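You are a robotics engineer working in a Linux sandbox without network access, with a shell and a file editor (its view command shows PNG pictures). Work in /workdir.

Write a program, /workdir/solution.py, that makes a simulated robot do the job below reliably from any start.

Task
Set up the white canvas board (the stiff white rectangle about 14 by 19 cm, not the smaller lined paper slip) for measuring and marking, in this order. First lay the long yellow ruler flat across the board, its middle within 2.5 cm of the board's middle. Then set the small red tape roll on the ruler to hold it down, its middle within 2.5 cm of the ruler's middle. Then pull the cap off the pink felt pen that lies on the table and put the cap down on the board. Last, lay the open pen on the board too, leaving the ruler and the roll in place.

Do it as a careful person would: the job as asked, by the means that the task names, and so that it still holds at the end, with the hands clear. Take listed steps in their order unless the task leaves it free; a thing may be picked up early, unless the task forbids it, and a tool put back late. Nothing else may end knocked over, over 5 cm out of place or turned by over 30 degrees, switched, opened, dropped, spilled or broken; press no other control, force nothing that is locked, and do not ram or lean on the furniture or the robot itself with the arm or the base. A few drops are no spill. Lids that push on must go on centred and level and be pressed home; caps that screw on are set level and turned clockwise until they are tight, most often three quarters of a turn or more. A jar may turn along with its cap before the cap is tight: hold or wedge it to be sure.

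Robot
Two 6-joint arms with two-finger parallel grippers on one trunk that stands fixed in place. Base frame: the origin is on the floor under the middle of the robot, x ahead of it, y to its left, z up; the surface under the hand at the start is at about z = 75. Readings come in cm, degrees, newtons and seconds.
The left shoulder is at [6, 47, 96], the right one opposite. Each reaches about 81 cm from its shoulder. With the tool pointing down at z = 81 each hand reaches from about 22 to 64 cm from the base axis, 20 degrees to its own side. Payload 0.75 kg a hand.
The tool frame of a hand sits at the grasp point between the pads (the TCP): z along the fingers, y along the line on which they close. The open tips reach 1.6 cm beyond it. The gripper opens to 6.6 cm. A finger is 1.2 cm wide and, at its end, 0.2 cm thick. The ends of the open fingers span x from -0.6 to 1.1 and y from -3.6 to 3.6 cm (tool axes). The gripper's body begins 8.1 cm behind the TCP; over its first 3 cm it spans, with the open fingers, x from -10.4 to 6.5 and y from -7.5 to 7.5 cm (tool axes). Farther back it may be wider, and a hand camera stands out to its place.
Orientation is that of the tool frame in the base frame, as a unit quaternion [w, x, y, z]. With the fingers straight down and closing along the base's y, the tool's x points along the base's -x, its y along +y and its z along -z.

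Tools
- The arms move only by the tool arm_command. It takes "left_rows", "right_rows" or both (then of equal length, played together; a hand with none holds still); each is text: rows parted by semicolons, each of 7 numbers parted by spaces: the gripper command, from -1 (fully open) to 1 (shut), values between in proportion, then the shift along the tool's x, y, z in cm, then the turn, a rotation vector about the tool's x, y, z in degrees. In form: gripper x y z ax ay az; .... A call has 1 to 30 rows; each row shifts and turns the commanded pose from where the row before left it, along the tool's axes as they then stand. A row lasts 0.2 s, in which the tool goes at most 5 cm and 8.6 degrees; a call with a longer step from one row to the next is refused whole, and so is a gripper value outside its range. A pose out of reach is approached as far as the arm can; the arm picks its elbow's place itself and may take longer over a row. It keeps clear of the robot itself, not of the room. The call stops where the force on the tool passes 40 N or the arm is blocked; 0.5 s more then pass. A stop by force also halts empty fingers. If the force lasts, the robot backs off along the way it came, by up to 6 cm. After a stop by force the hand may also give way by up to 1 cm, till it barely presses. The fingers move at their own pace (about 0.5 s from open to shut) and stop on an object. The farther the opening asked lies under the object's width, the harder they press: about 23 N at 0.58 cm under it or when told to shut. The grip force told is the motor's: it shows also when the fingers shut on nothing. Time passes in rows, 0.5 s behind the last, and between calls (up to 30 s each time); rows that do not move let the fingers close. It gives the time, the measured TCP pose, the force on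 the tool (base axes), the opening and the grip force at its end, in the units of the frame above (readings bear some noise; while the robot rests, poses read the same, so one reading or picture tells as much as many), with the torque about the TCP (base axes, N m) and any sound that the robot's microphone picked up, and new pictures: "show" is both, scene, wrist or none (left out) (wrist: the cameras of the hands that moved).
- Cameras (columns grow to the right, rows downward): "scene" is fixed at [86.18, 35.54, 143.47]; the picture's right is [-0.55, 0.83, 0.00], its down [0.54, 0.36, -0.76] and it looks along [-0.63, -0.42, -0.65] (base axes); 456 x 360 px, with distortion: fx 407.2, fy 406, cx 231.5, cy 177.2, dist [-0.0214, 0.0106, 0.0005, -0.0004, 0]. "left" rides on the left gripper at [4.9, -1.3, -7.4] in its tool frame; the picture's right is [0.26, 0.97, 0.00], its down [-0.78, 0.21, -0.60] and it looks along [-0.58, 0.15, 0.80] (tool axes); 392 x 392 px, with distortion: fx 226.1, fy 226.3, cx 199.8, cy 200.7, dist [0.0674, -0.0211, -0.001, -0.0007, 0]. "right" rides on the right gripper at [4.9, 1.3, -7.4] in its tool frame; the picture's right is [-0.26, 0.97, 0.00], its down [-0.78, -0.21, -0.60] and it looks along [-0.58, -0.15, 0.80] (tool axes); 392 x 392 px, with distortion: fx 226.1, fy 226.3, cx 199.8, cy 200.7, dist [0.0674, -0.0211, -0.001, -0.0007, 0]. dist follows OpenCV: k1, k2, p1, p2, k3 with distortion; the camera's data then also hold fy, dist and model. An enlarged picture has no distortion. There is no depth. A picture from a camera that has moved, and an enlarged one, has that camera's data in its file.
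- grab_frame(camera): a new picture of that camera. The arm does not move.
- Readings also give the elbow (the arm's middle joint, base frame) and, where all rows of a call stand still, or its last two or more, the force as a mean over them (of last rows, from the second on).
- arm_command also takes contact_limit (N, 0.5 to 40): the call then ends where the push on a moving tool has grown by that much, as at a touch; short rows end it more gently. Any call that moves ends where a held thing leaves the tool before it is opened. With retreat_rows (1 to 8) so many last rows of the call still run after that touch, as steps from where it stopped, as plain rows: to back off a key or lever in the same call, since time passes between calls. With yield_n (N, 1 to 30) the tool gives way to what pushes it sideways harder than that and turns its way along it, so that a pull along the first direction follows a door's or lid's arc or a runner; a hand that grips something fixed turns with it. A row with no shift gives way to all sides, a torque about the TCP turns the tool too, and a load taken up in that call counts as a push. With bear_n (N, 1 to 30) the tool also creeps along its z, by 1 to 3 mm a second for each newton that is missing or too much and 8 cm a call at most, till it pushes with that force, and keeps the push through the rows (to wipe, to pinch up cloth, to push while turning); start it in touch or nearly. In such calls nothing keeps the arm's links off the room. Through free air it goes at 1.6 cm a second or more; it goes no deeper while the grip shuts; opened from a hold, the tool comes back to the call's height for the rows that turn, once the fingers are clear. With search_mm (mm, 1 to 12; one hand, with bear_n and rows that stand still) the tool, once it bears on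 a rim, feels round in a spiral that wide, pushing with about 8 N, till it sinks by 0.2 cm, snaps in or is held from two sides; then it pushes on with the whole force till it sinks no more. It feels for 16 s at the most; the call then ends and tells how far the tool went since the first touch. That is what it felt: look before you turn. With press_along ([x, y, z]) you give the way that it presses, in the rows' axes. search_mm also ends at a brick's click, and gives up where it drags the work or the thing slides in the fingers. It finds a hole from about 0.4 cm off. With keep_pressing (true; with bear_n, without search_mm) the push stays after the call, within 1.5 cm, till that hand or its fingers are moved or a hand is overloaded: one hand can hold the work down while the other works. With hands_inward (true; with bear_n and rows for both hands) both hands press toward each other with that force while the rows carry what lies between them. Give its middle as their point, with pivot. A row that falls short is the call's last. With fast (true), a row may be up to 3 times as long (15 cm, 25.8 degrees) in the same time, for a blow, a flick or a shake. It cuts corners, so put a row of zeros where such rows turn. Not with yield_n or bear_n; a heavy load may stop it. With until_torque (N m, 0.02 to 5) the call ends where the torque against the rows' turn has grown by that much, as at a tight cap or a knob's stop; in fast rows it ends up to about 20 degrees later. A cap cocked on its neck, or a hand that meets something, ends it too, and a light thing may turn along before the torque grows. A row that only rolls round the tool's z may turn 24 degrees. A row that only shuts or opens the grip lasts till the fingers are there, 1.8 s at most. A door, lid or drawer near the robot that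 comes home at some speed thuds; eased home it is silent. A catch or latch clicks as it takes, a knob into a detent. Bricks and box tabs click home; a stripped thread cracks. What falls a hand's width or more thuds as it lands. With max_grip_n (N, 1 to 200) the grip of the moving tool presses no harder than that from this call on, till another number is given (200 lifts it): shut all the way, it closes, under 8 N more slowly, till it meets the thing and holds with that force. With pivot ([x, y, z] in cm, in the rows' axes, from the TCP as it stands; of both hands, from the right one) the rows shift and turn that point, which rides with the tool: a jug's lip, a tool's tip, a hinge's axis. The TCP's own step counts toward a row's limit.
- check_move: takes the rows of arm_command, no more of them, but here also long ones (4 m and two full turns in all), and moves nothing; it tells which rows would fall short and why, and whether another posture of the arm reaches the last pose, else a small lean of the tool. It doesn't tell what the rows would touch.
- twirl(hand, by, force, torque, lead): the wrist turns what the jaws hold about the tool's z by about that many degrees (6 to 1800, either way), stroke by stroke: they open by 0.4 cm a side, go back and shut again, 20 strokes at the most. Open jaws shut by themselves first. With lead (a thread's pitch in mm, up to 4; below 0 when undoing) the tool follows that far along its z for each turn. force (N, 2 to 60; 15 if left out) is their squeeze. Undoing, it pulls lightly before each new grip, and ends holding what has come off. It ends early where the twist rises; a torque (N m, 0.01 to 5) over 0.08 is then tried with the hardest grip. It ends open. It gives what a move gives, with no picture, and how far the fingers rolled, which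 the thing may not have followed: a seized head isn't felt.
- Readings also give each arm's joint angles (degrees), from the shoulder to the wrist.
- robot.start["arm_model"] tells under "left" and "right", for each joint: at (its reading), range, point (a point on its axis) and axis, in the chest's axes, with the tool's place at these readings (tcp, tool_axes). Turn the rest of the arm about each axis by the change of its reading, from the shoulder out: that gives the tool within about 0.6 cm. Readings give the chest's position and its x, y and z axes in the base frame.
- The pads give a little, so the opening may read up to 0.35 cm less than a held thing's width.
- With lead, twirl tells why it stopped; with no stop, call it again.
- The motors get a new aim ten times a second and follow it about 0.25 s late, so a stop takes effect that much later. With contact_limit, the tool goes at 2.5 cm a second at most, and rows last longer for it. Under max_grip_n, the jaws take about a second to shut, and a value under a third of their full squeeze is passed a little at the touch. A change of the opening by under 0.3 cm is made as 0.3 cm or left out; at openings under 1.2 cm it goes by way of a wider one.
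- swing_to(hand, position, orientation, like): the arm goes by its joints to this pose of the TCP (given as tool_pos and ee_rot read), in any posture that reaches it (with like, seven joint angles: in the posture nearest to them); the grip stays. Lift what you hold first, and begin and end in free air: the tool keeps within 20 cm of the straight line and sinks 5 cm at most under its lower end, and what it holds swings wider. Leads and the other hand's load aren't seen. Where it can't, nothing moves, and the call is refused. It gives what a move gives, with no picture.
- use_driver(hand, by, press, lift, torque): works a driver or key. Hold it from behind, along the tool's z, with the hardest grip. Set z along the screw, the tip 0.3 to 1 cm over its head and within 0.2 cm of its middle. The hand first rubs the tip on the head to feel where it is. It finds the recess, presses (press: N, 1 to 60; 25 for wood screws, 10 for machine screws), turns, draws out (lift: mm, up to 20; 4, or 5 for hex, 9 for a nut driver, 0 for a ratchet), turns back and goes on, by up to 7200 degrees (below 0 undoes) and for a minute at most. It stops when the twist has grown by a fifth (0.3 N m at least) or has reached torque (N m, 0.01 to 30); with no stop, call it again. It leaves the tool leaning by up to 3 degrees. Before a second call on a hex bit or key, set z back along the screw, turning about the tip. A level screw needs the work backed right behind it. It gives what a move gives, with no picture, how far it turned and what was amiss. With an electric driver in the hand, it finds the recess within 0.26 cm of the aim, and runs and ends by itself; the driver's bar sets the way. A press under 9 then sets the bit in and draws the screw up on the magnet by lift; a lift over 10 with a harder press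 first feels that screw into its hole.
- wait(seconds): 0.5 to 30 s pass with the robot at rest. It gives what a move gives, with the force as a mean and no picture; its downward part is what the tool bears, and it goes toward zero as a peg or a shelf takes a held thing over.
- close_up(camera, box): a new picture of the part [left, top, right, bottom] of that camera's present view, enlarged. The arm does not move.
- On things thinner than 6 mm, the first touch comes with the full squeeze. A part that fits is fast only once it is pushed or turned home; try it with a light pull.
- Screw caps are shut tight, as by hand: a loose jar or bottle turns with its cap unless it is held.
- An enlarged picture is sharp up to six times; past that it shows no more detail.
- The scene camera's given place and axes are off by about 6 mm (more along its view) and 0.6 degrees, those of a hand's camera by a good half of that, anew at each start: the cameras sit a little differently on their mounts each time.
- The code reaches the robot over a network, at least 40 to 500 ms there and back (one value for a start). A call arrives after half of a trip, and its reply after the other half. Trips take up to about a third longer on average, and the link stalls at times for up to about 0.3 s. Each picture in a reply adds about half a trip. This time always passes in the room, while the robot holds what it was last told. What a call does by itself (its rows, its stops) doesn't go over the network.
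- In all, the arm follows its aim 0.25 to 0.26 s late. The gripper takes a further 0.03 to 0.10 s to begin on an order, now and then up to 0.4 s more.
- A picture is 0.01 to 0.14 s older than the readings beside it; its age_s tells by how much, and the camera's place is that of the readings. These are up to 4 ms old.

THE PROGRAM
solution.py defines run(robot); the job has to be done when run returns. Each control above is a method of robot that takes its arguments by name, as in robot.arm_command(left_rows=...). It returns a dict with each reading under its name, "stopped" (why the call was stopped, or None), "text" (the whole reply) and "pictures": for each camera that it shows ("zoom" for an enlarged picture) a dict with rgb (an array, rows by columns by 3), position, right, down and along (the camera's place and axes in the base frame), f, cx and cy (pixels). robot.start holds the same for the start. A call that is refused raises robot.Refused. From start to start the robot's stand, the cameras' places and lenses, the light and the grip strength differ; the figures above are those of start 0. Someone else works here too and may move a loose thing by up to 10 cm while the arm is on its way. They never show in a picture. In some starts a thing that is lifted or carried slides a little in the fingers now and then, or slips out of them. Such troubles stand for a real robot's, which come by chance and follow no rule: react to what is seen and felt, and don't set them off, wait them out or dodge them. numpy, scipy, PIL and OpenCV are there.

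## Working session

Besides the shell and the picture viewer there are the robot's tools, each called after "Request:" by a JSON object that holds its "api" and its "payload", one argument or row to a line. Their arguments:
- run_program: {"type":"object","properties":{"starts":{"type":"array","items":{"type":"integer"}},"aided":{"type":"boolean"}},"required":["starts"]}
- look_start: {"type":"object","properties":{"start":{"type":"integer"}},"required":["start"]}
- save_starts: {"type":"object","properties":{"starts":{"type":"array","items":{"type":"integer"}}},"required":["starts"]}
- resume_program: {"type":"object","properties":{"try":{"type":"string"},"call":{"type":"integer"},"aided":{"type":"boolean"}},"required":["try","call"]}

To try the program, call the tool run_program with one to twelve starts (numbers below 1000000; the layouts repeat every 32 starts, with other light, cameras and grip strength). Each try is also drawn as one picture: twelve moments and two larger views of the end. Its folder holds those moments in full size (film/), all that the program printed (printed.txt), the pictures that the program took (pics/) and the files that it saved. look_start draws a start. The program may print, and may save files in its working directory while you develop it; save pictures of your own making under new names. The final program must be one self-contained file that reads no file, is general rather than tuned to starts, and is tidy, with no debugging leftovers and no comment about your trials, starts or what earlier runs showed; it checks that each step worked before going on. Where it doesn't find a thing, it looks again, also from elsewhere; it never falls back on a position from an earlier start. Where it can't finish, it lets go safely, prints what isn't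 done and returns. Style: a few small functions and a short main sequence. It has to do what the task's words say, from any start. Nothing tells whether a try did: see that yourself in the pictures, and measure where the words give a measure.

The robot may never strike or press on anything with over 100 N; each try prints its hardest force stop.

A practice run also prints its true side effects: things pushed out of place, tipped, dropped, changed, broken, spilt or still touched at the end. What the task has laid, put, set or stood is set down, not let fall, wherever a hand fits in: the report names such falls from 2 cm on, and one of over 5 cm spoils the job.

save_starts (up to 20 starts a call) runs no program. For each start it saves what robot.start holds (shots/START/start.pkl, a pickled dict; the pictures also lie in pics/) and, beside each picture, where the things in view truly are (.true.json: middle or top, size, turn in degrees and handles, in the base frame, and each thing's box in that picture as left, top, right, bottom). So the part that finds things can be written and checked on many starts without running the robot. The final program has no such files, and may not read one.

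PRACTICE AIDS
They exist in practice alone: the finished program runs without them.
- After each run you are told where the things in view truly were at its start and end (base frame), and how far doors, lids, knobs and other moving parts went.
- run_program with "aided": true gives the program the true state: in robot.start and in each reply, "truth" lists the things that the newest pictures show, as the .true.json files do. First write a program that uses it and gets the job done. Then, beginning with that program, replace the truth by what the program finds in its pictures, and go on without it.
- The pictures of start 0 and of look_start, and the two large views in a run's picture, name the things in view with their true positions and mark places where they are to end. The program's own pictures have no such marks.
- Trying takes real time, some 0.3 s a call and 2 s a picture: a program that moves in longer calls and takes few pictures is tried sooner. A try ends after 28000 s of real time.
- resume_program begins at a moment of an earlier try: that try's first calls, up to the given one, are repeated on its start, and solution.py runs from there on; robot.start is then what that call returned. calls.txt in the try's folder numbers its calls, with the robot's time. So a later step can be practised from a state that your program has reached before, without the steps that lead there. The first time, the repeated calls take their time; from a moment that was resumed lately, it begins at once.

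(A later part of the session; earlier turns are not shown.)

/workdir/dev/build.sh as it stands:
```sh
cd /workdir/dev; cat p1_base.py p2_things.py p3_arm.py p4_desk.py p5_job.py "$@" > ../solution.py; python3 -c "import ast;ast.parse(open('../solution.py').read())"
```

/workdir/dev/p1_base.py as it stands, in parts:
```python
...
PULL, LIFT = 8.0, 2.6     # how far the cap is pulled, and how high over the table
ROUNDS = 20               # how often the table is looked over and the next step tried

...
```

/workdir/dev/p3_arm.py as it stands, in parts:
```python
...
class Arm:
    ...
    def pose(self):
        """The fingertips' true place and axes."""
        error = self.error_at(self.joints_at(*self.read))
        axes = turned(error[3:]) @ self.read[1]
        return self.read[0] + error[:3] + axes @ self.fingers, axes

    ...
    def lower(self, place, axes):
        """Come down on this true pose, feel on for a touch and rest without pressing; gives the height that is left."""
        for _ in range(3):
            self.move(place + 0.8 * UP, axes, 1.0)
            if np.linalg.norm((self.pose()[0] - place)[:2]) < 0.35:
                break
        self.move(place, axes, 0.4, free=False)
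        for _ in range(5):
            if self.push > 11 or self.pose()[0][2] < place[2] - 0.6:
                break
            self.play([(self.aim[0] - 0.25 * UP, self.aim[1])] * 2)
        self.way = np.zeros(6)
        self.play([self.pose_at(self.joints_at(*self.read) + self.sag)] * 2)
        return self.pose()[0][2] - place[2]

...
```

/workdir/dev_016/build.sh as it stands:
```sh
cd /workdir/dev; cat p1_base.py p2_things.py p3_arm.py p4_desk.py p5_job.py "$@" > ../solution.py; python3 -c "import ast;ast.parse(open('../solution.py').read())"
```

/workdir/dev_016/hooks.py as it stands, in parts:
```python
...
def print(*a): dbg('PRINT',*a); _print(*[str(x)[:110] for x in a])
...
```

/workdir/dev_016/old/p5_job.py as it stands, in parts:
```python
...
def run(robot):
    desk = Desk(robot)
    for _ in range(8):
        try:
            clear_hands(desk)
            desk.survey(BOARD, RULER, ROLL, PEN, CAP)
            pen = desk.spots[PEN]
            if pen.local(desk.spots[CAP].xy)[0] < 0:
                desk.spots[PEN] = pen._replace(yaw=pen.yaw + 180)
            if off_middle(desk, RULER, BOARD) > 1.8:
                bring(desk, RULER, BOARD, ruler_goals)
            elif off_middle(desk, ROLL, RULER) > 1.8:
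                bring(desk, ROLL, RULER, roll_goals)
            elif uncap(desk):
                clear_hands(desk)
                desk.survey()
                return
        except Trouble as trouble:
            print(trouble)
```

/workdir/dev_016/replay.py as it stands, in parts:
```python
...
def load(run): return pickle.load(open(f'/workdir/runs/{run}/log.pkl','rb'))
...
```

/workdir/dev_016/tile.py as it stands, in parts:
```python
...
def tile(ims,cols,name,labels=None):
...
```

View /workdir/dev/t.png

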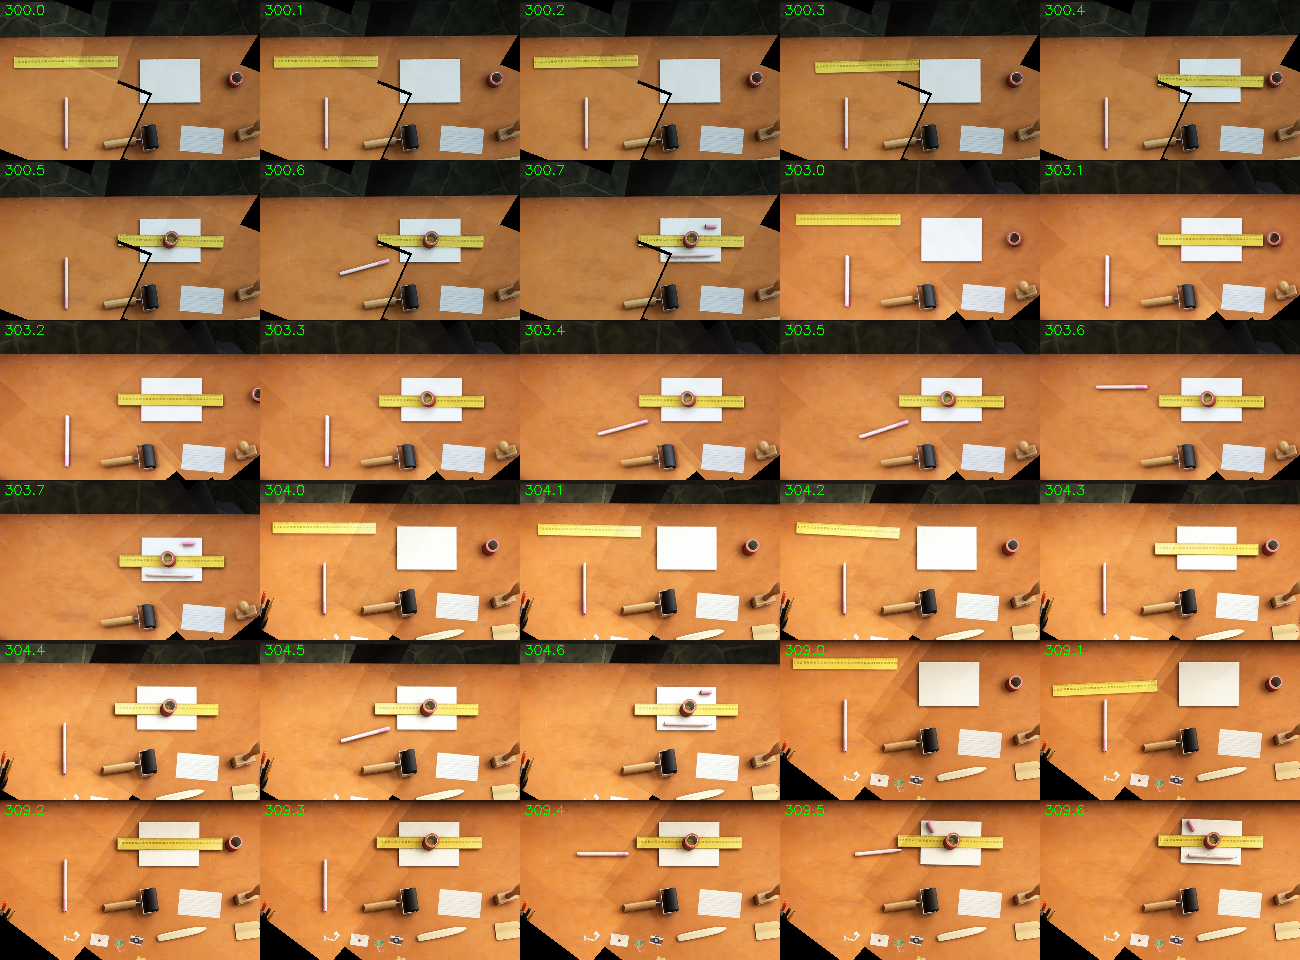

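```bash
cd /workdir/dev && sh build.sh hooks.py
```

```text
(no output)
```

Request:
{"api": "run_program", "payload": {
  "starts": [300,303,304],
  "aided": true
}}

```text
start 300: the program ran to its end; ended at 469 s after 279 calls; force stops 0; side effects: none; picture: runs/020_start300/film.png
truly, at the start (base frame, cm): ruler middle [34.0, -25.0, 75.1], turned 90.0 degrees; canvas board middle [40.0, 6.0, 75.2], turned 90.0 degrees; paper tape roll middle [40.0, 25.0, 75.7], turned 90.0 degrees; felt pen middle [52.3, -25.0, 75.5], turned 90.0 degrees; roller drum middle [57.5, 0.0, 76.6], turned to 0.6 degrees (shut 0.0, open 360.0); lined note slip middle [57.5, 15.5, 75.0], its own corners [[60.7, 8.9, 75.0], [61.8, 21.5, 75.0], [54.3, 22.2, 75.0], [53.2, 9.5, 75.0]], 100% lying open; felt pen cap middle [58.5, -25.0, 75.5], turned 90.0 degrees; rubber roller middle [58.4, -6.6, 76.2], turned 98.0 degrees; rubber stamp middle [56.0, 28.5, 78.9], turned 105.0 degrees; gel pen cap middle [64.2, -44.7, 88.2], turned 172.0 degrees; paper burnisher middle [66.5, 10.0, 75.3], turned 102.0 degrees; ballpoint pen cap middle [65.6, -43.7, 87.6], turned 128.0 degrees; felt pen cap middle [63.1, -48.3, 89.4], turned -91.0 degrees; lamp cut-out middle [67.6, -22.5, 75.0], its own corners [[68.6, -25.2, 75.0], [68.9, -22.1, 75.0], [65.8, -21.4, 75.0], [67.1, -25.0, 75.0]], 100% lying open; envelope cut-out middle [68.5, -14.5, 75.0], its own corners [[69.8, -17.3, 75.0], [70.5, -12.1, 75.1], [67.2, -11.6, 75.1], [66.5, -16.9, 75.0]], 100% lying open; camera cut-out middle [68.4, -3.5, 75.0], its own corners [[69.2, -5.6, 75.0], [70.1, -1.9, 75.1], [67.9, -1.4, 75.1], [67.0, -5.1, 75.0]], 100% lying open
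truly, at the end (base frame, cm): ruler middle [40.2, 6.1, 75.5], turned 90.0 degrees; canvas board middle [40.0, 5.9, 75.2], turned 90.0 degrees; paper tape roll middle [40.6, 7.0, 76.4], turned 71.0 degrees; felt pen middle [44.8, 6.1, 75.9], turned 179.0 degrees; felt pen cap middle [63.1, -48.3, 89.4], turned -91.0 degrees; gel pen cap middle [64.2, -44.7, 88.2], turned 172.0 degrees; felt pen cap middle [64.2, -50.0, 88.6], turned -41.0 degrees; ballpoint pen cap middle [65.6, -43.7, 87.6], turned 128.0 degrees; permanent marker cap middle [67.0, -47.3, 87.7], turned 90.0 degrees
truly, parts that move: roller drum turns from 0 (shut) to 360 (open) degrees: 0.6 at the start, 0.6 to 0.6 on the way, 0.6 at the end; ink pad lid turns from 0 (shut) to 180 (open) degrees: 180 at the start, 180 to 180 on the way, 180 at the end; binder clip jaw turns from 0 (shut) to 35 (open) degrees: -0 at the start, -0 to -0 on the way, -0 at the end
looking again: the roll is not where it was

start 303: the program ran to its end; ended at 377 s after 248 calls; force stops 0; side effects: none; picture: runs/020_start303/film.png
truly, at the start (base frame, cm): ruler middle [34.0, -25.0, 75.1], turned 90.0 degrees; canvas board middle [40.0, 6.0, 75.2], turned 90.0 degrees; paper tape roll middle [40.0, 25.0, 75.7], turned 90.0 degrees; felt pen middle [52.3, -25.0, 75.5], turned 90.0 degrees; gel pen cap middle [64.2, -44.7, 88.2], turned 172.0 degrees; felt pen cap middle [58.5, -25.0, 75.5], turned 90.0 degrees; ballpoint pen cap middle [65.6, -43.7, 87.6], turned 127.0 degrees; felt pen cap middle [63.1, -48.4, 89.4], turned -91.0 degrees; felt pen cap middle [64.2, -50.1, 88.6], turned -41.0 degrees; permanent marker cap middle [67.0, -47.4, 87.7], turned 90.0 degrees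; pencil middle [67.4, -43.9, 84.0], turned 80.0 degrees; gel pen middle [64.8, -45.2, 82.4], turned 172.0 degrees; ballpoint pen middle [65.9, -44.4, 82.1], turned 127.0 degrees; whiteboard marker cap middle [67.0, -49.1, 87.1], turned 28.0 degrees; rubber roller middle [58.4, -6.6, 76.2], turned 98.0 degrees; felt pen middle [64.0, -48.1, 83.0], turned -91.0 degrees
truly, at the end (base frame, cm): ruler middle [40.6, 5.9, 75.5], turned 90.0 degrees; canvas board middle [40.3, 6.2, 75.2], turned 90.0 degrees; paper tape roll middle [40.8, 5.9, 76.4], turned 89.0 degrees; felt pen middle [44.7, 6.2, 75.9], turned -180.0 degrees; felt pen cap middle [63.1, -48.4, 89.4], turned -91.0 degrees; felt pen cap middle [64.2, -50.1, 88.6], turned -41.0 degrees; gel pen cap middle [64.2, -44.7, 88.2], turned 172.0 degrees; ballpoint pen cap middle [65.6, -43.7, 87.6], turned 127.0 degrees; permanent marker cap middle [67.0, -47.4, 87.7], turned 90.0 degrees; whiteboard marker cap middle [67.0, -49.1, 87.1], turned 28.0 degrees
truly, parts that move: roller drum turns from 0 (shut) to 360 (open) degrees: 0.6 at the start, 0.6 to 0.6 on the way, 0.6 at the end; ink pad lid turns from 0 (shut) to 180 (open) degrees: 180 at the start, 180 to 180 on the way, 180 at the end

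start 304: the program ran to its end; ended at 417 s after 243 calls; force stops 0; side effects: none; picture: runs/020_start304/film.png
truly, at the start (base frame, cm): ruler middle [29.0, -25.0, 75.1], turned 90.0 degrees; canvas board middle [35.0, 6.0, 75.2], turned 90.0 degrees; paper tape roll middle [35.0, 25.0, 75.7], turned 90.0 degrees; felt pen middle [47.3, -25.0, 75.5], turned 90.0 degrees; lined note slip middle [52.5, 15.5, 75.0], its own corners [[55.7, 8.9, 75.0], [56.8, 21.5, 75.0], [49.3, 22.2, 75.0], [48.2, 9.5, 75.0]], 100% lying open; roller drum middle [52.5, 0.0, 76.6], turned to 0.6 degrees (shut 0.0, open 360.0); rubber stamp middle [51.0, 28.5, 78.9], turned 105.0 degrees; paper burnisher middle [61.5, 10.0, 75.3], turned 102.0 degrees; rubber roller middle [53.4, -6.6, 76.2], turned 98.0 degrees; felt pen cap middle [53.5, -25.0, 75.5], turned 90.0 degrees; camera cut-out middle [63.4, -3.5, 75.0], its own corners [[64.2, -5.6, 75.0], [65.1, -1.9, 75.1], [62.9, -1.4, 75.1], [62.0, -5.1, 75.0]], 100% lying open; plywood tag middle [60.5, 30.0, 75.1], turned 98.0 degrees; lamp cut-out middle [62.6, -22.5, 75.0], its own corners [[63.6, -25.2, 75.0], [63.9, -22.1, 75.0], [60.8, -21.4, 75.0], [62.1, -25.0, 75.0]], 100% lying open; envelope cut-out middle [63.5, -14.5, 75.0], its own corners [[64.8, -17.3, 75.0], [65.5, -12.1, 75.1], [62.2, -11.6, 75.1], [61.5, -16.9, 75.0]], 100% lying open; plywood tag middle [54.0, 37.5, 75.1], turned 170.0 degrees; gel pen cap middle [59.2, -44.7, 88.2], turned 172.0 degrees
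truly, at the end (base frame, cm): ruler middle [34.8, 4.8, 75.5], turned 91.0 degrees; canvas board middle [35.3, 6.0, 75.2], turned 92.0 degrees; paper tape roll middle [35.2, 4.5, 76.4], turned 90.0 degrees; felt pen middle [39.9, 5.5, 75.9], turned -176.0 degrees; felt pen cap middle [58.1, -48.3, 89.4], turned -91.0 degrees; felt pen cap middle [59.2, -50.0, 88.6], turned -41.0 degrees; gel pen cap middle [59.2, -44.7, 88.2], turned 172.0 degrees; ballpoint pen cap middle [60.6, -43.7, 87.6], turned 128.0 degrees; permanent marker cap middle [62.0, -47.3, 87.7], turned 90.0 degrees; whiteboard marker cap middle [62.0, -49.1, 87.1], turned 28.0 degrees; paint marker cap middle [63.6, -48.4, 86.4], turned 124.0 degrees; felt pen middle [59.0, -48.1, 83.0], turned -91.0 degrees; highlighter cap middle [63.6, -46.5, 84.8], turned -121.0 degrees; gel pen middle [59.8, -45.2, 82.4], turned 172.0 degrees; felt pen middle [59.9, -49.5, 82.6], turned -41.0 degrees; pencil middle [62.4, -43.9, 84.0], turned 80.0 degrees
truly, parts that move: roller drum turns from 0 (shut) to 360 (open) degrees: 0.6 at the start, 0.6 to 0.6 on the way, 0.6 at the end; ink pad lid turns from 0 (shut) to 180 (open) degrees: 180 at the start, 180 to 180 on the way, 180 at the end
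```

```bash
cd /workdir && awk '$2>262 && $2<385' runs/019_start303/calls.txt | awk '{printf "%s:%s:%s ",$1,$2,substr($4,1,2)}'; echo; python3 - <<'P'
import glob,json,sys,numpy as np
sys.path.insert(0,'dev'); from tile import tile
from PIL import Image
d='runs/019_start303'; eye=None; H=[]
for f in sorted(glob.glob(d+'/pics/*_zoom.json'),key=lambda f:int(f.split('/')[-1].split('_')[0])):
    j=json.load(open(f)); eye=eye or j['position']
    if j['position']!=eye: H.append((f,j))
print([(f.split('/')[-1][:3],np.round(j['position']).astype(int).tolist()) for f,j in H[9:]])
sel=H[12:16]+H[19:23]
tile([np.array(Image.open(f[:-4]+'png').convert('RGB').resize((280,280))) for f,j in sel],4,'dev/t.png',[f.split('/')[-1][:3] for f,j in sel])
P
```

```text
172:265.0:ar 173:266.9:ar 174:267.0:cl 175:267.1:cl 176:267.2:cl 177:267.4:cl 178:267.5:cl 179:271.9:cl 180:276.6:cl 181:277.0:cl 182:277.5:cl 183:278.0:cl 184:285.2:ar 185:287.0:ar 186:289.0:ar 187:289.2:cl 188:289.9:cl 189:290.3:ch 190:291.7:ar 191:293.7:ar 192:293.8:cl 193:294.2:cl 194:294.6:ch 195:296.4:ar 196:298.0:ar 197:299.0:ar 198:300.0:ar 199:300.9:ar 200:301.9:ar 201:303.9:ar 202:310.5:ar 203:313.2:ar 204:315.2:ar 205:315.2:cl 206:315.9:cl 207:316.1:ch 208:317.5:ar 209:319.5:ar 210:319.6:cl 211:319.9:cl 212:320.2:ch 213:321.8:ar 214:323.4:ar 215:324.4:ar 216:325.4:ar 217:326.4:ar 218:327.4:ar 219:328.4:ar 220:329.4:ar 221:331.2:ar 222:332.4:ar 223:333.8:ar 224:334.8:ar 225:335.8:ar 226:336.8:ar 227:337.8:ar 228:339.9:ar 229:342.0:ar 230:344.8:ar 231:346.9:ar 232:353.5:ar 233:356.3:ar 234:357.9:ar 235:360.0:ar 236:362.1:ar 237:364.9:ar 238:366.7:ar 239:373.3:ar 240:375.2:ar 241:377.1:ar 242:377.2:cl 243:377.3:cl 244:377.4:cl 245:377.6:cl 246:377.7:cl 247:381.9:cl 
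[('124', [33, 32, 87]), ('137', [36, 7, 87]), ('170', [48, -24, 92]), ('176', [48, -23, 87]), ('190', [48, -19, 88]), ('218', [51, -28, 87]), ('224', [50, -27, 83]), ('238', [42, -2, 88]), ('243', [43, -1, 83]), ('294', [50, -20, 91]), ('299', [50, -20, 86]), ('312', [35, -26, 87]), ('340', [35, -34, 88]), ('345', [35, -34, 83]), ('357', [34, -7, 88]), ('362', [34, -7, 83]), ('381', [34, 20, 84]), ('396', [33, 20, 88]), ('405', [43, -7, 83])]
```

View /workdir/dev/t.png

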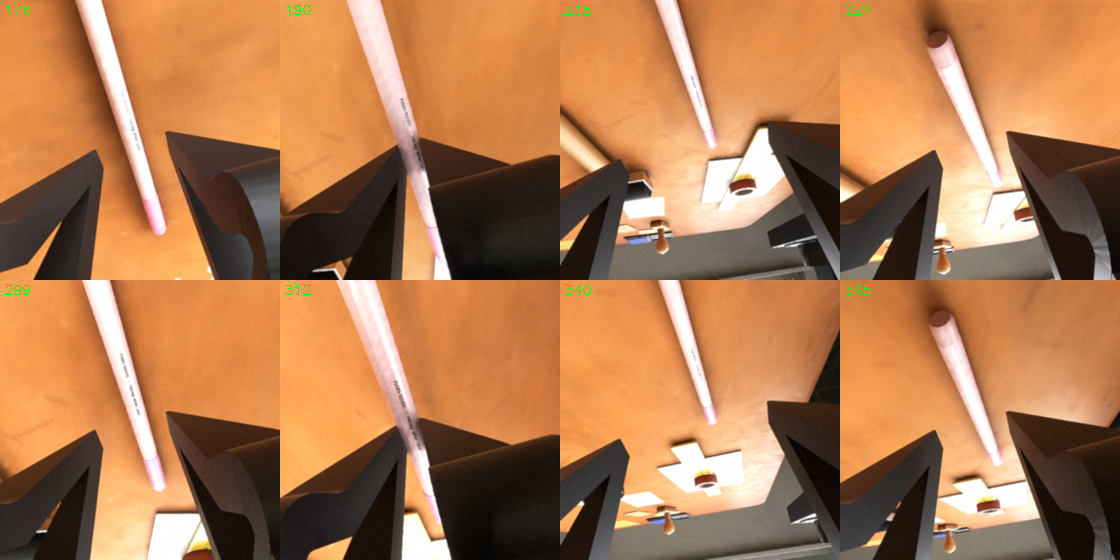

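```bash
cd /workdir && cat > solution.py <<'P'
import numpy as np, pickle
def run(robot):
    s=robot.start
    print({k:s[k] for k in s if k.startswith('left_') and 'joint' not in k}, s['right_grip_width'], s['right_tool_pos'])
    a=robot.close_up(camera='left',box=[100,100,340,340]); 
    from PIL import Image
    P=robot.grab_frame(camera='scene')['pictures']['scene']
    p=np.array([46,-8,75.5])-P['position']; u=P['cx']+P['f']*(p@P['right'])/(p@P['along']); v=P['cy']+P['f']*(p@P['down'])/(p@P['along'])
    b=robot.close_up(camera='scene',box=[int(u-38),int(v-30),int(u+38),int(v+30)])
    print([(t['name'],t['centre'],t['yaw']) for t in b['truth'] if 'felt' in t['name'] and t['centre'][2]<80])
    A,B=a['pictures']['zoom']['rgb'],b['pictures']['zoom']['rgb']
    Image.fromarray(np.hstack([A[:360],B[:360]])).save('both.png')
P
```

```text
(no output)
```

Request:
{"api": "resume_program", "payload": {
  "try": "019_start303",
  "call": 221,
  "aided": true
}}

```text
start 303: the program ran to its end; ended at 332 s after 3 calls; force stops 0; side effects: felt pink is still touched; felt pink/cap is still touched; picture: runs/021_start303/film.png
truly, at the start (base frame, cm): ruler middle [34.0, -25.0, 75.1], turned 90.0 degrees; canvas board middle [40.0, 6.0, 75.2], turned 90.0 degrees; paper tape roll middle [40.0, 25.0, 75.7], turned 90.0 degrees; felt pen middle [52.3, -25.0, 75.5], turned 90.0 degrees; gel pen cap middle [64.2, -44.7, 88.2], turned 172.0 degrees; felt pen cap middle [58.5, -25.0, 75.5], turned 90.0 degrees; ballpoint pen cap middle [65.6, -43.7, 87.6], turned 127.0 degrees; felt pen cap middle [63.1, -48.4, 89.4], turned -91.0 degrees; felt pen cap middle [64.2, -50.1, 88.6], turned -41.0 degrees; permanent marker cap middle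 [67.0, -47.4, 87.7], turned 90.0 degrees; pencil middle [67.4, -43.9, 84.0], turned 80.0 degrees; gel pen middle [64.8, -45.2, 82.4], turned 172.0 degrees; ballpoint pen middle [65.9, -44.4, 82.1], turned 127.0 degrees; whiteboard marker cap middle [67.0, -49.1, 87.1], turned 28.0 degrees; rubber roller middle [58.4, -6.6, 76.2], turned 98.0 degrees; felt pen middle [64.0, -48.1, 83.0], turned -91.0 degrees
truly, at the end (base frame, cm): ruler middle [40.7, 6.1, 75.5], turned 90.0 degrees; canvas board middle [40.0, 6.0, 75.2], turned 90.0 degrees; paper tape roll middle [40.4, 5.5, 76.4], turned 60.0 degrees; felt pen middle [49.0, -14.4, 75.5], turned -164.0 degrees; felt pen cap middle [47.3, -8.5, 75.5], turned -164.0 degrees; rubber roller middle [58.4, -6.6, 76.2], turned 98.0 degrees; roller drum middle [57.5, 0.0, 76.6], turned to 0.6 degrees (shut 0.0, open 360.0); lamp cut-out middle [67.6, -22.6, 75.0], its own corners [[68.6, -25.3, 75.0], [68.9, -22.1, 75.0], [65.8, -21.4, 75.0], [67.1, -25.0, 75.0]], 100% lying open; envelope cut-out middle [68.5, -14.6, 75.0], its own corners [[69.8, -17.3, 75.0], [70.5, -12.2, 75.1], [67.2, -11.7, 75.1], [66.5, -16.9, 75.0]], 100% lying open; camera cut-out middle [68.4, -3.5, 75.0], its own corners [[69.2, -5.7, 75.0], [70.1, -2.0, 75.1], [67.9, -1.4, 75.1], [67.0, -5.1, 75.0]], 100% lying open; plant cut-out middle [69.9, -8.5, 75.0], its own corners [[72.0, -8.4, 75.0], [71.6, -7.3, 75.0], [68.3, -7.7, 75.1], [69.1, -10.2, 75.0]], 100% lying open; lined note slip middle [57.5, 15.5, 75.0], its own corners [[60.7, 8.8, 75.0], [61.8, 21.5, 75.0], [54.3, 22.2, 75.0], [53.2, 9.5, 75.0]], 100% lying open; paper burnisher middle [66.5, 10.0, 75.3], turned 102.0 degrees; clock cut-out middle [75.1, -2.3, 75.0], its own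 corners [[76.2, -4.0, 75.0], [76.9, -1.9, 75.1], [74.1, -0.8, 75.1], [73.5, -3.3, 75.0]], 100% lying open; shoe cut-out middle [76.5, -7.9, 75.0], its own corners [[78.0, -9.2, 75.0], [76.3, -5.5, 75.1], [75.3, -8.9, 75.0], [76.1, -10.1, 75.0]], 100% lying open; pencil middle [67.4, -43.9, 84.0], turned 80.0 degrees
truly, parts that move: roller drum turns from 0 (shut) to 360 (open) degrees: 0.6 at the start, 0.6 to 0.6 on the way, 0.6 at the end; ink pad lid turns from 0 (shut) to 180 (open) degrees: 180 at the start, 180 to 180 on the way, 180 at the end
{'left_tool_pos': [47.19, -9.6, 78.73], 'left_ee_rot': [0.286, 0.533, 0.774, -0.186], 'left_ft_force': [-0.1, -0.8, 0.9], 'left_mean force': [-4.93, 5.86, 2.38], 'left_torque': [0.07, 0.09, -0.01], 'left_grip_width': 0.0, 'left_gripper_force': 19.6, 'left_elbow': [24.51, 24.1, 104.3]} 0.82 [50.2, -19.17, 77.04]
[('felt pen', [49.0, -14.4, 75.5], -164.0), ('felt pen cap', [47.3, -8.5, 75.5], -164.0)]
```

View /workdir/runs/021_start303/both.png

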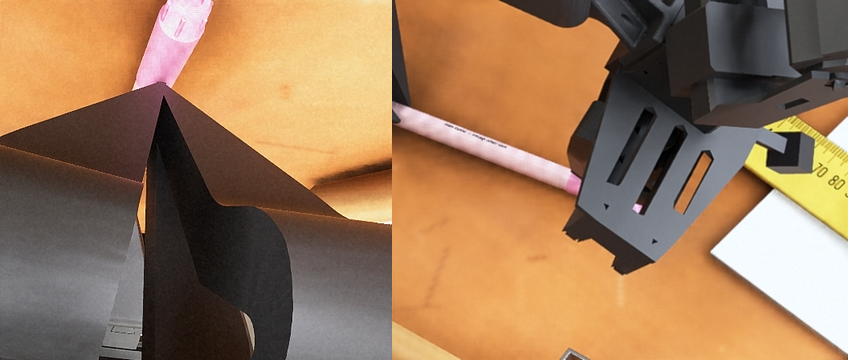

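```bash
cd /workdir && cp dev/final_candidate_1.py solution.py && python3 - <<'P'
import numpy as np,sys
sys.path.insert(0,'dev'); from tile import tile
from PIL import Image
d='runs/019_start303/pics/'
tile([np.array(Image.open(d+f+'_zoom.png').convert('RGB').resize((300,300))) for f in('238','243')],2,'dev/t.png',['238','243'])
P
grep -h " l LOOK\|LOWERED" runs/020_start303/out.txt | cut -c1-140 | grep " l "
```

```text
#65 l LOOK True like [0.51] chg [-0.09  1.82  0.05] [ 2.8  2.1 -2. ] fing [ 0.56 -0.38 -0.27]
#68 l LOOK True like [0.62] chg [ 0.37 -0.08 -0.14] [-0.3  0.7 -0.4] fing [ 0.56 -0.38 -0.27]
#73 l LOOK True like [0.62] chg [ 0.07 -0.01 -0.01] [ 0.1 -0.   0.1] fing [ 0.56 -0.38 -0.27]
#79 l LOWERED [0.07 0.04 0.14] Fz [6.3, 10.4, 14.7, 4.5]
#84 l LOOK True like [0.41, 0.41] chg [ 0.17  0.05 -0.05] [-0.1 -0.1 -0.2] fing [ 0.56 -0.38 -0.27]
#91 l LOWERED [ 0.23 -0.2   0.32] Fz [7.8, 11.0, 12.4, 1.5]
#176 l LOOK True like [0.58] chg [-0.03 -0.32  0.09] [ 0.4 -0.1 -0.3] fing [ 0.56 -0.38 -0.27]
#181 l LOOK True like [0.69] chg [ 0.03 -0.01 -0.05] [-0.2 -0.1 -0.1] fing [ 0.56 -0.38 -0.27]
#191 l LOWERED [ 0.53 -0.42  0.07] Fz [5.5, 8.9, 12.7, -0.2]
#202 l LOOK True like [0.44, 0.44] chg [-0.18 -0.52 -0.31] [-1.2  1.5 -0.1] fing [ 0.56 -0.38 -0.27]
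#210 l LOWERED [ 0.02 -0.23 -0.21] Fz [6.9, 9.3, 12.6, -0.5]
#214 l LOOK True like [0.45] chg [-0.13  0.08  0.11] [-0.2 -1.1 -0.2] fing [ 0.56 -0.38 -0.27]
```

View /workdir/dev/t.png

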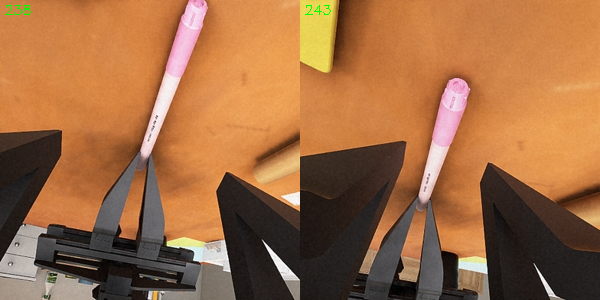

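```bash
cd /workdir/dev && python3 - <<'P'
def sub(f,a,b):
    t=open(f).read(); assert t.count(a)==1,(f,a,t.count(a)); open(f,'w').write(t.replace(a,b))
sub('p3_arm.py','''        for _ in range(5):
            if self.push > 11 or self.pose()[0][2] < place[2] - 0.6:
''','''        for _ in range(8):
            if self.push > 11 or self.pose()[0][2] < place[2] - 1.1:
''')
sub('p1_base.py','ROUNDS = 20 ','ROUNDS = 30 ')
P
sh build.sh && cp ../solution.py final_candidate_2.py && diff final_candidate_1.py final_candidate_2.py
```

```text
27c27
< ROUNDS = 20               # how often the table is looked over and the next step tried
---
> ROUNDS = 30               # how often the table is looked over and the next step tried
566,567c566,567
<         for _ in range(5):
<             if self.push > 11 or self.pose()[0][2] < place[2] - 0.6:
---
>         for _ in range(8):
>             if self.push > 11 or self.pose()[0][2] < place[2] - 1.1:
```

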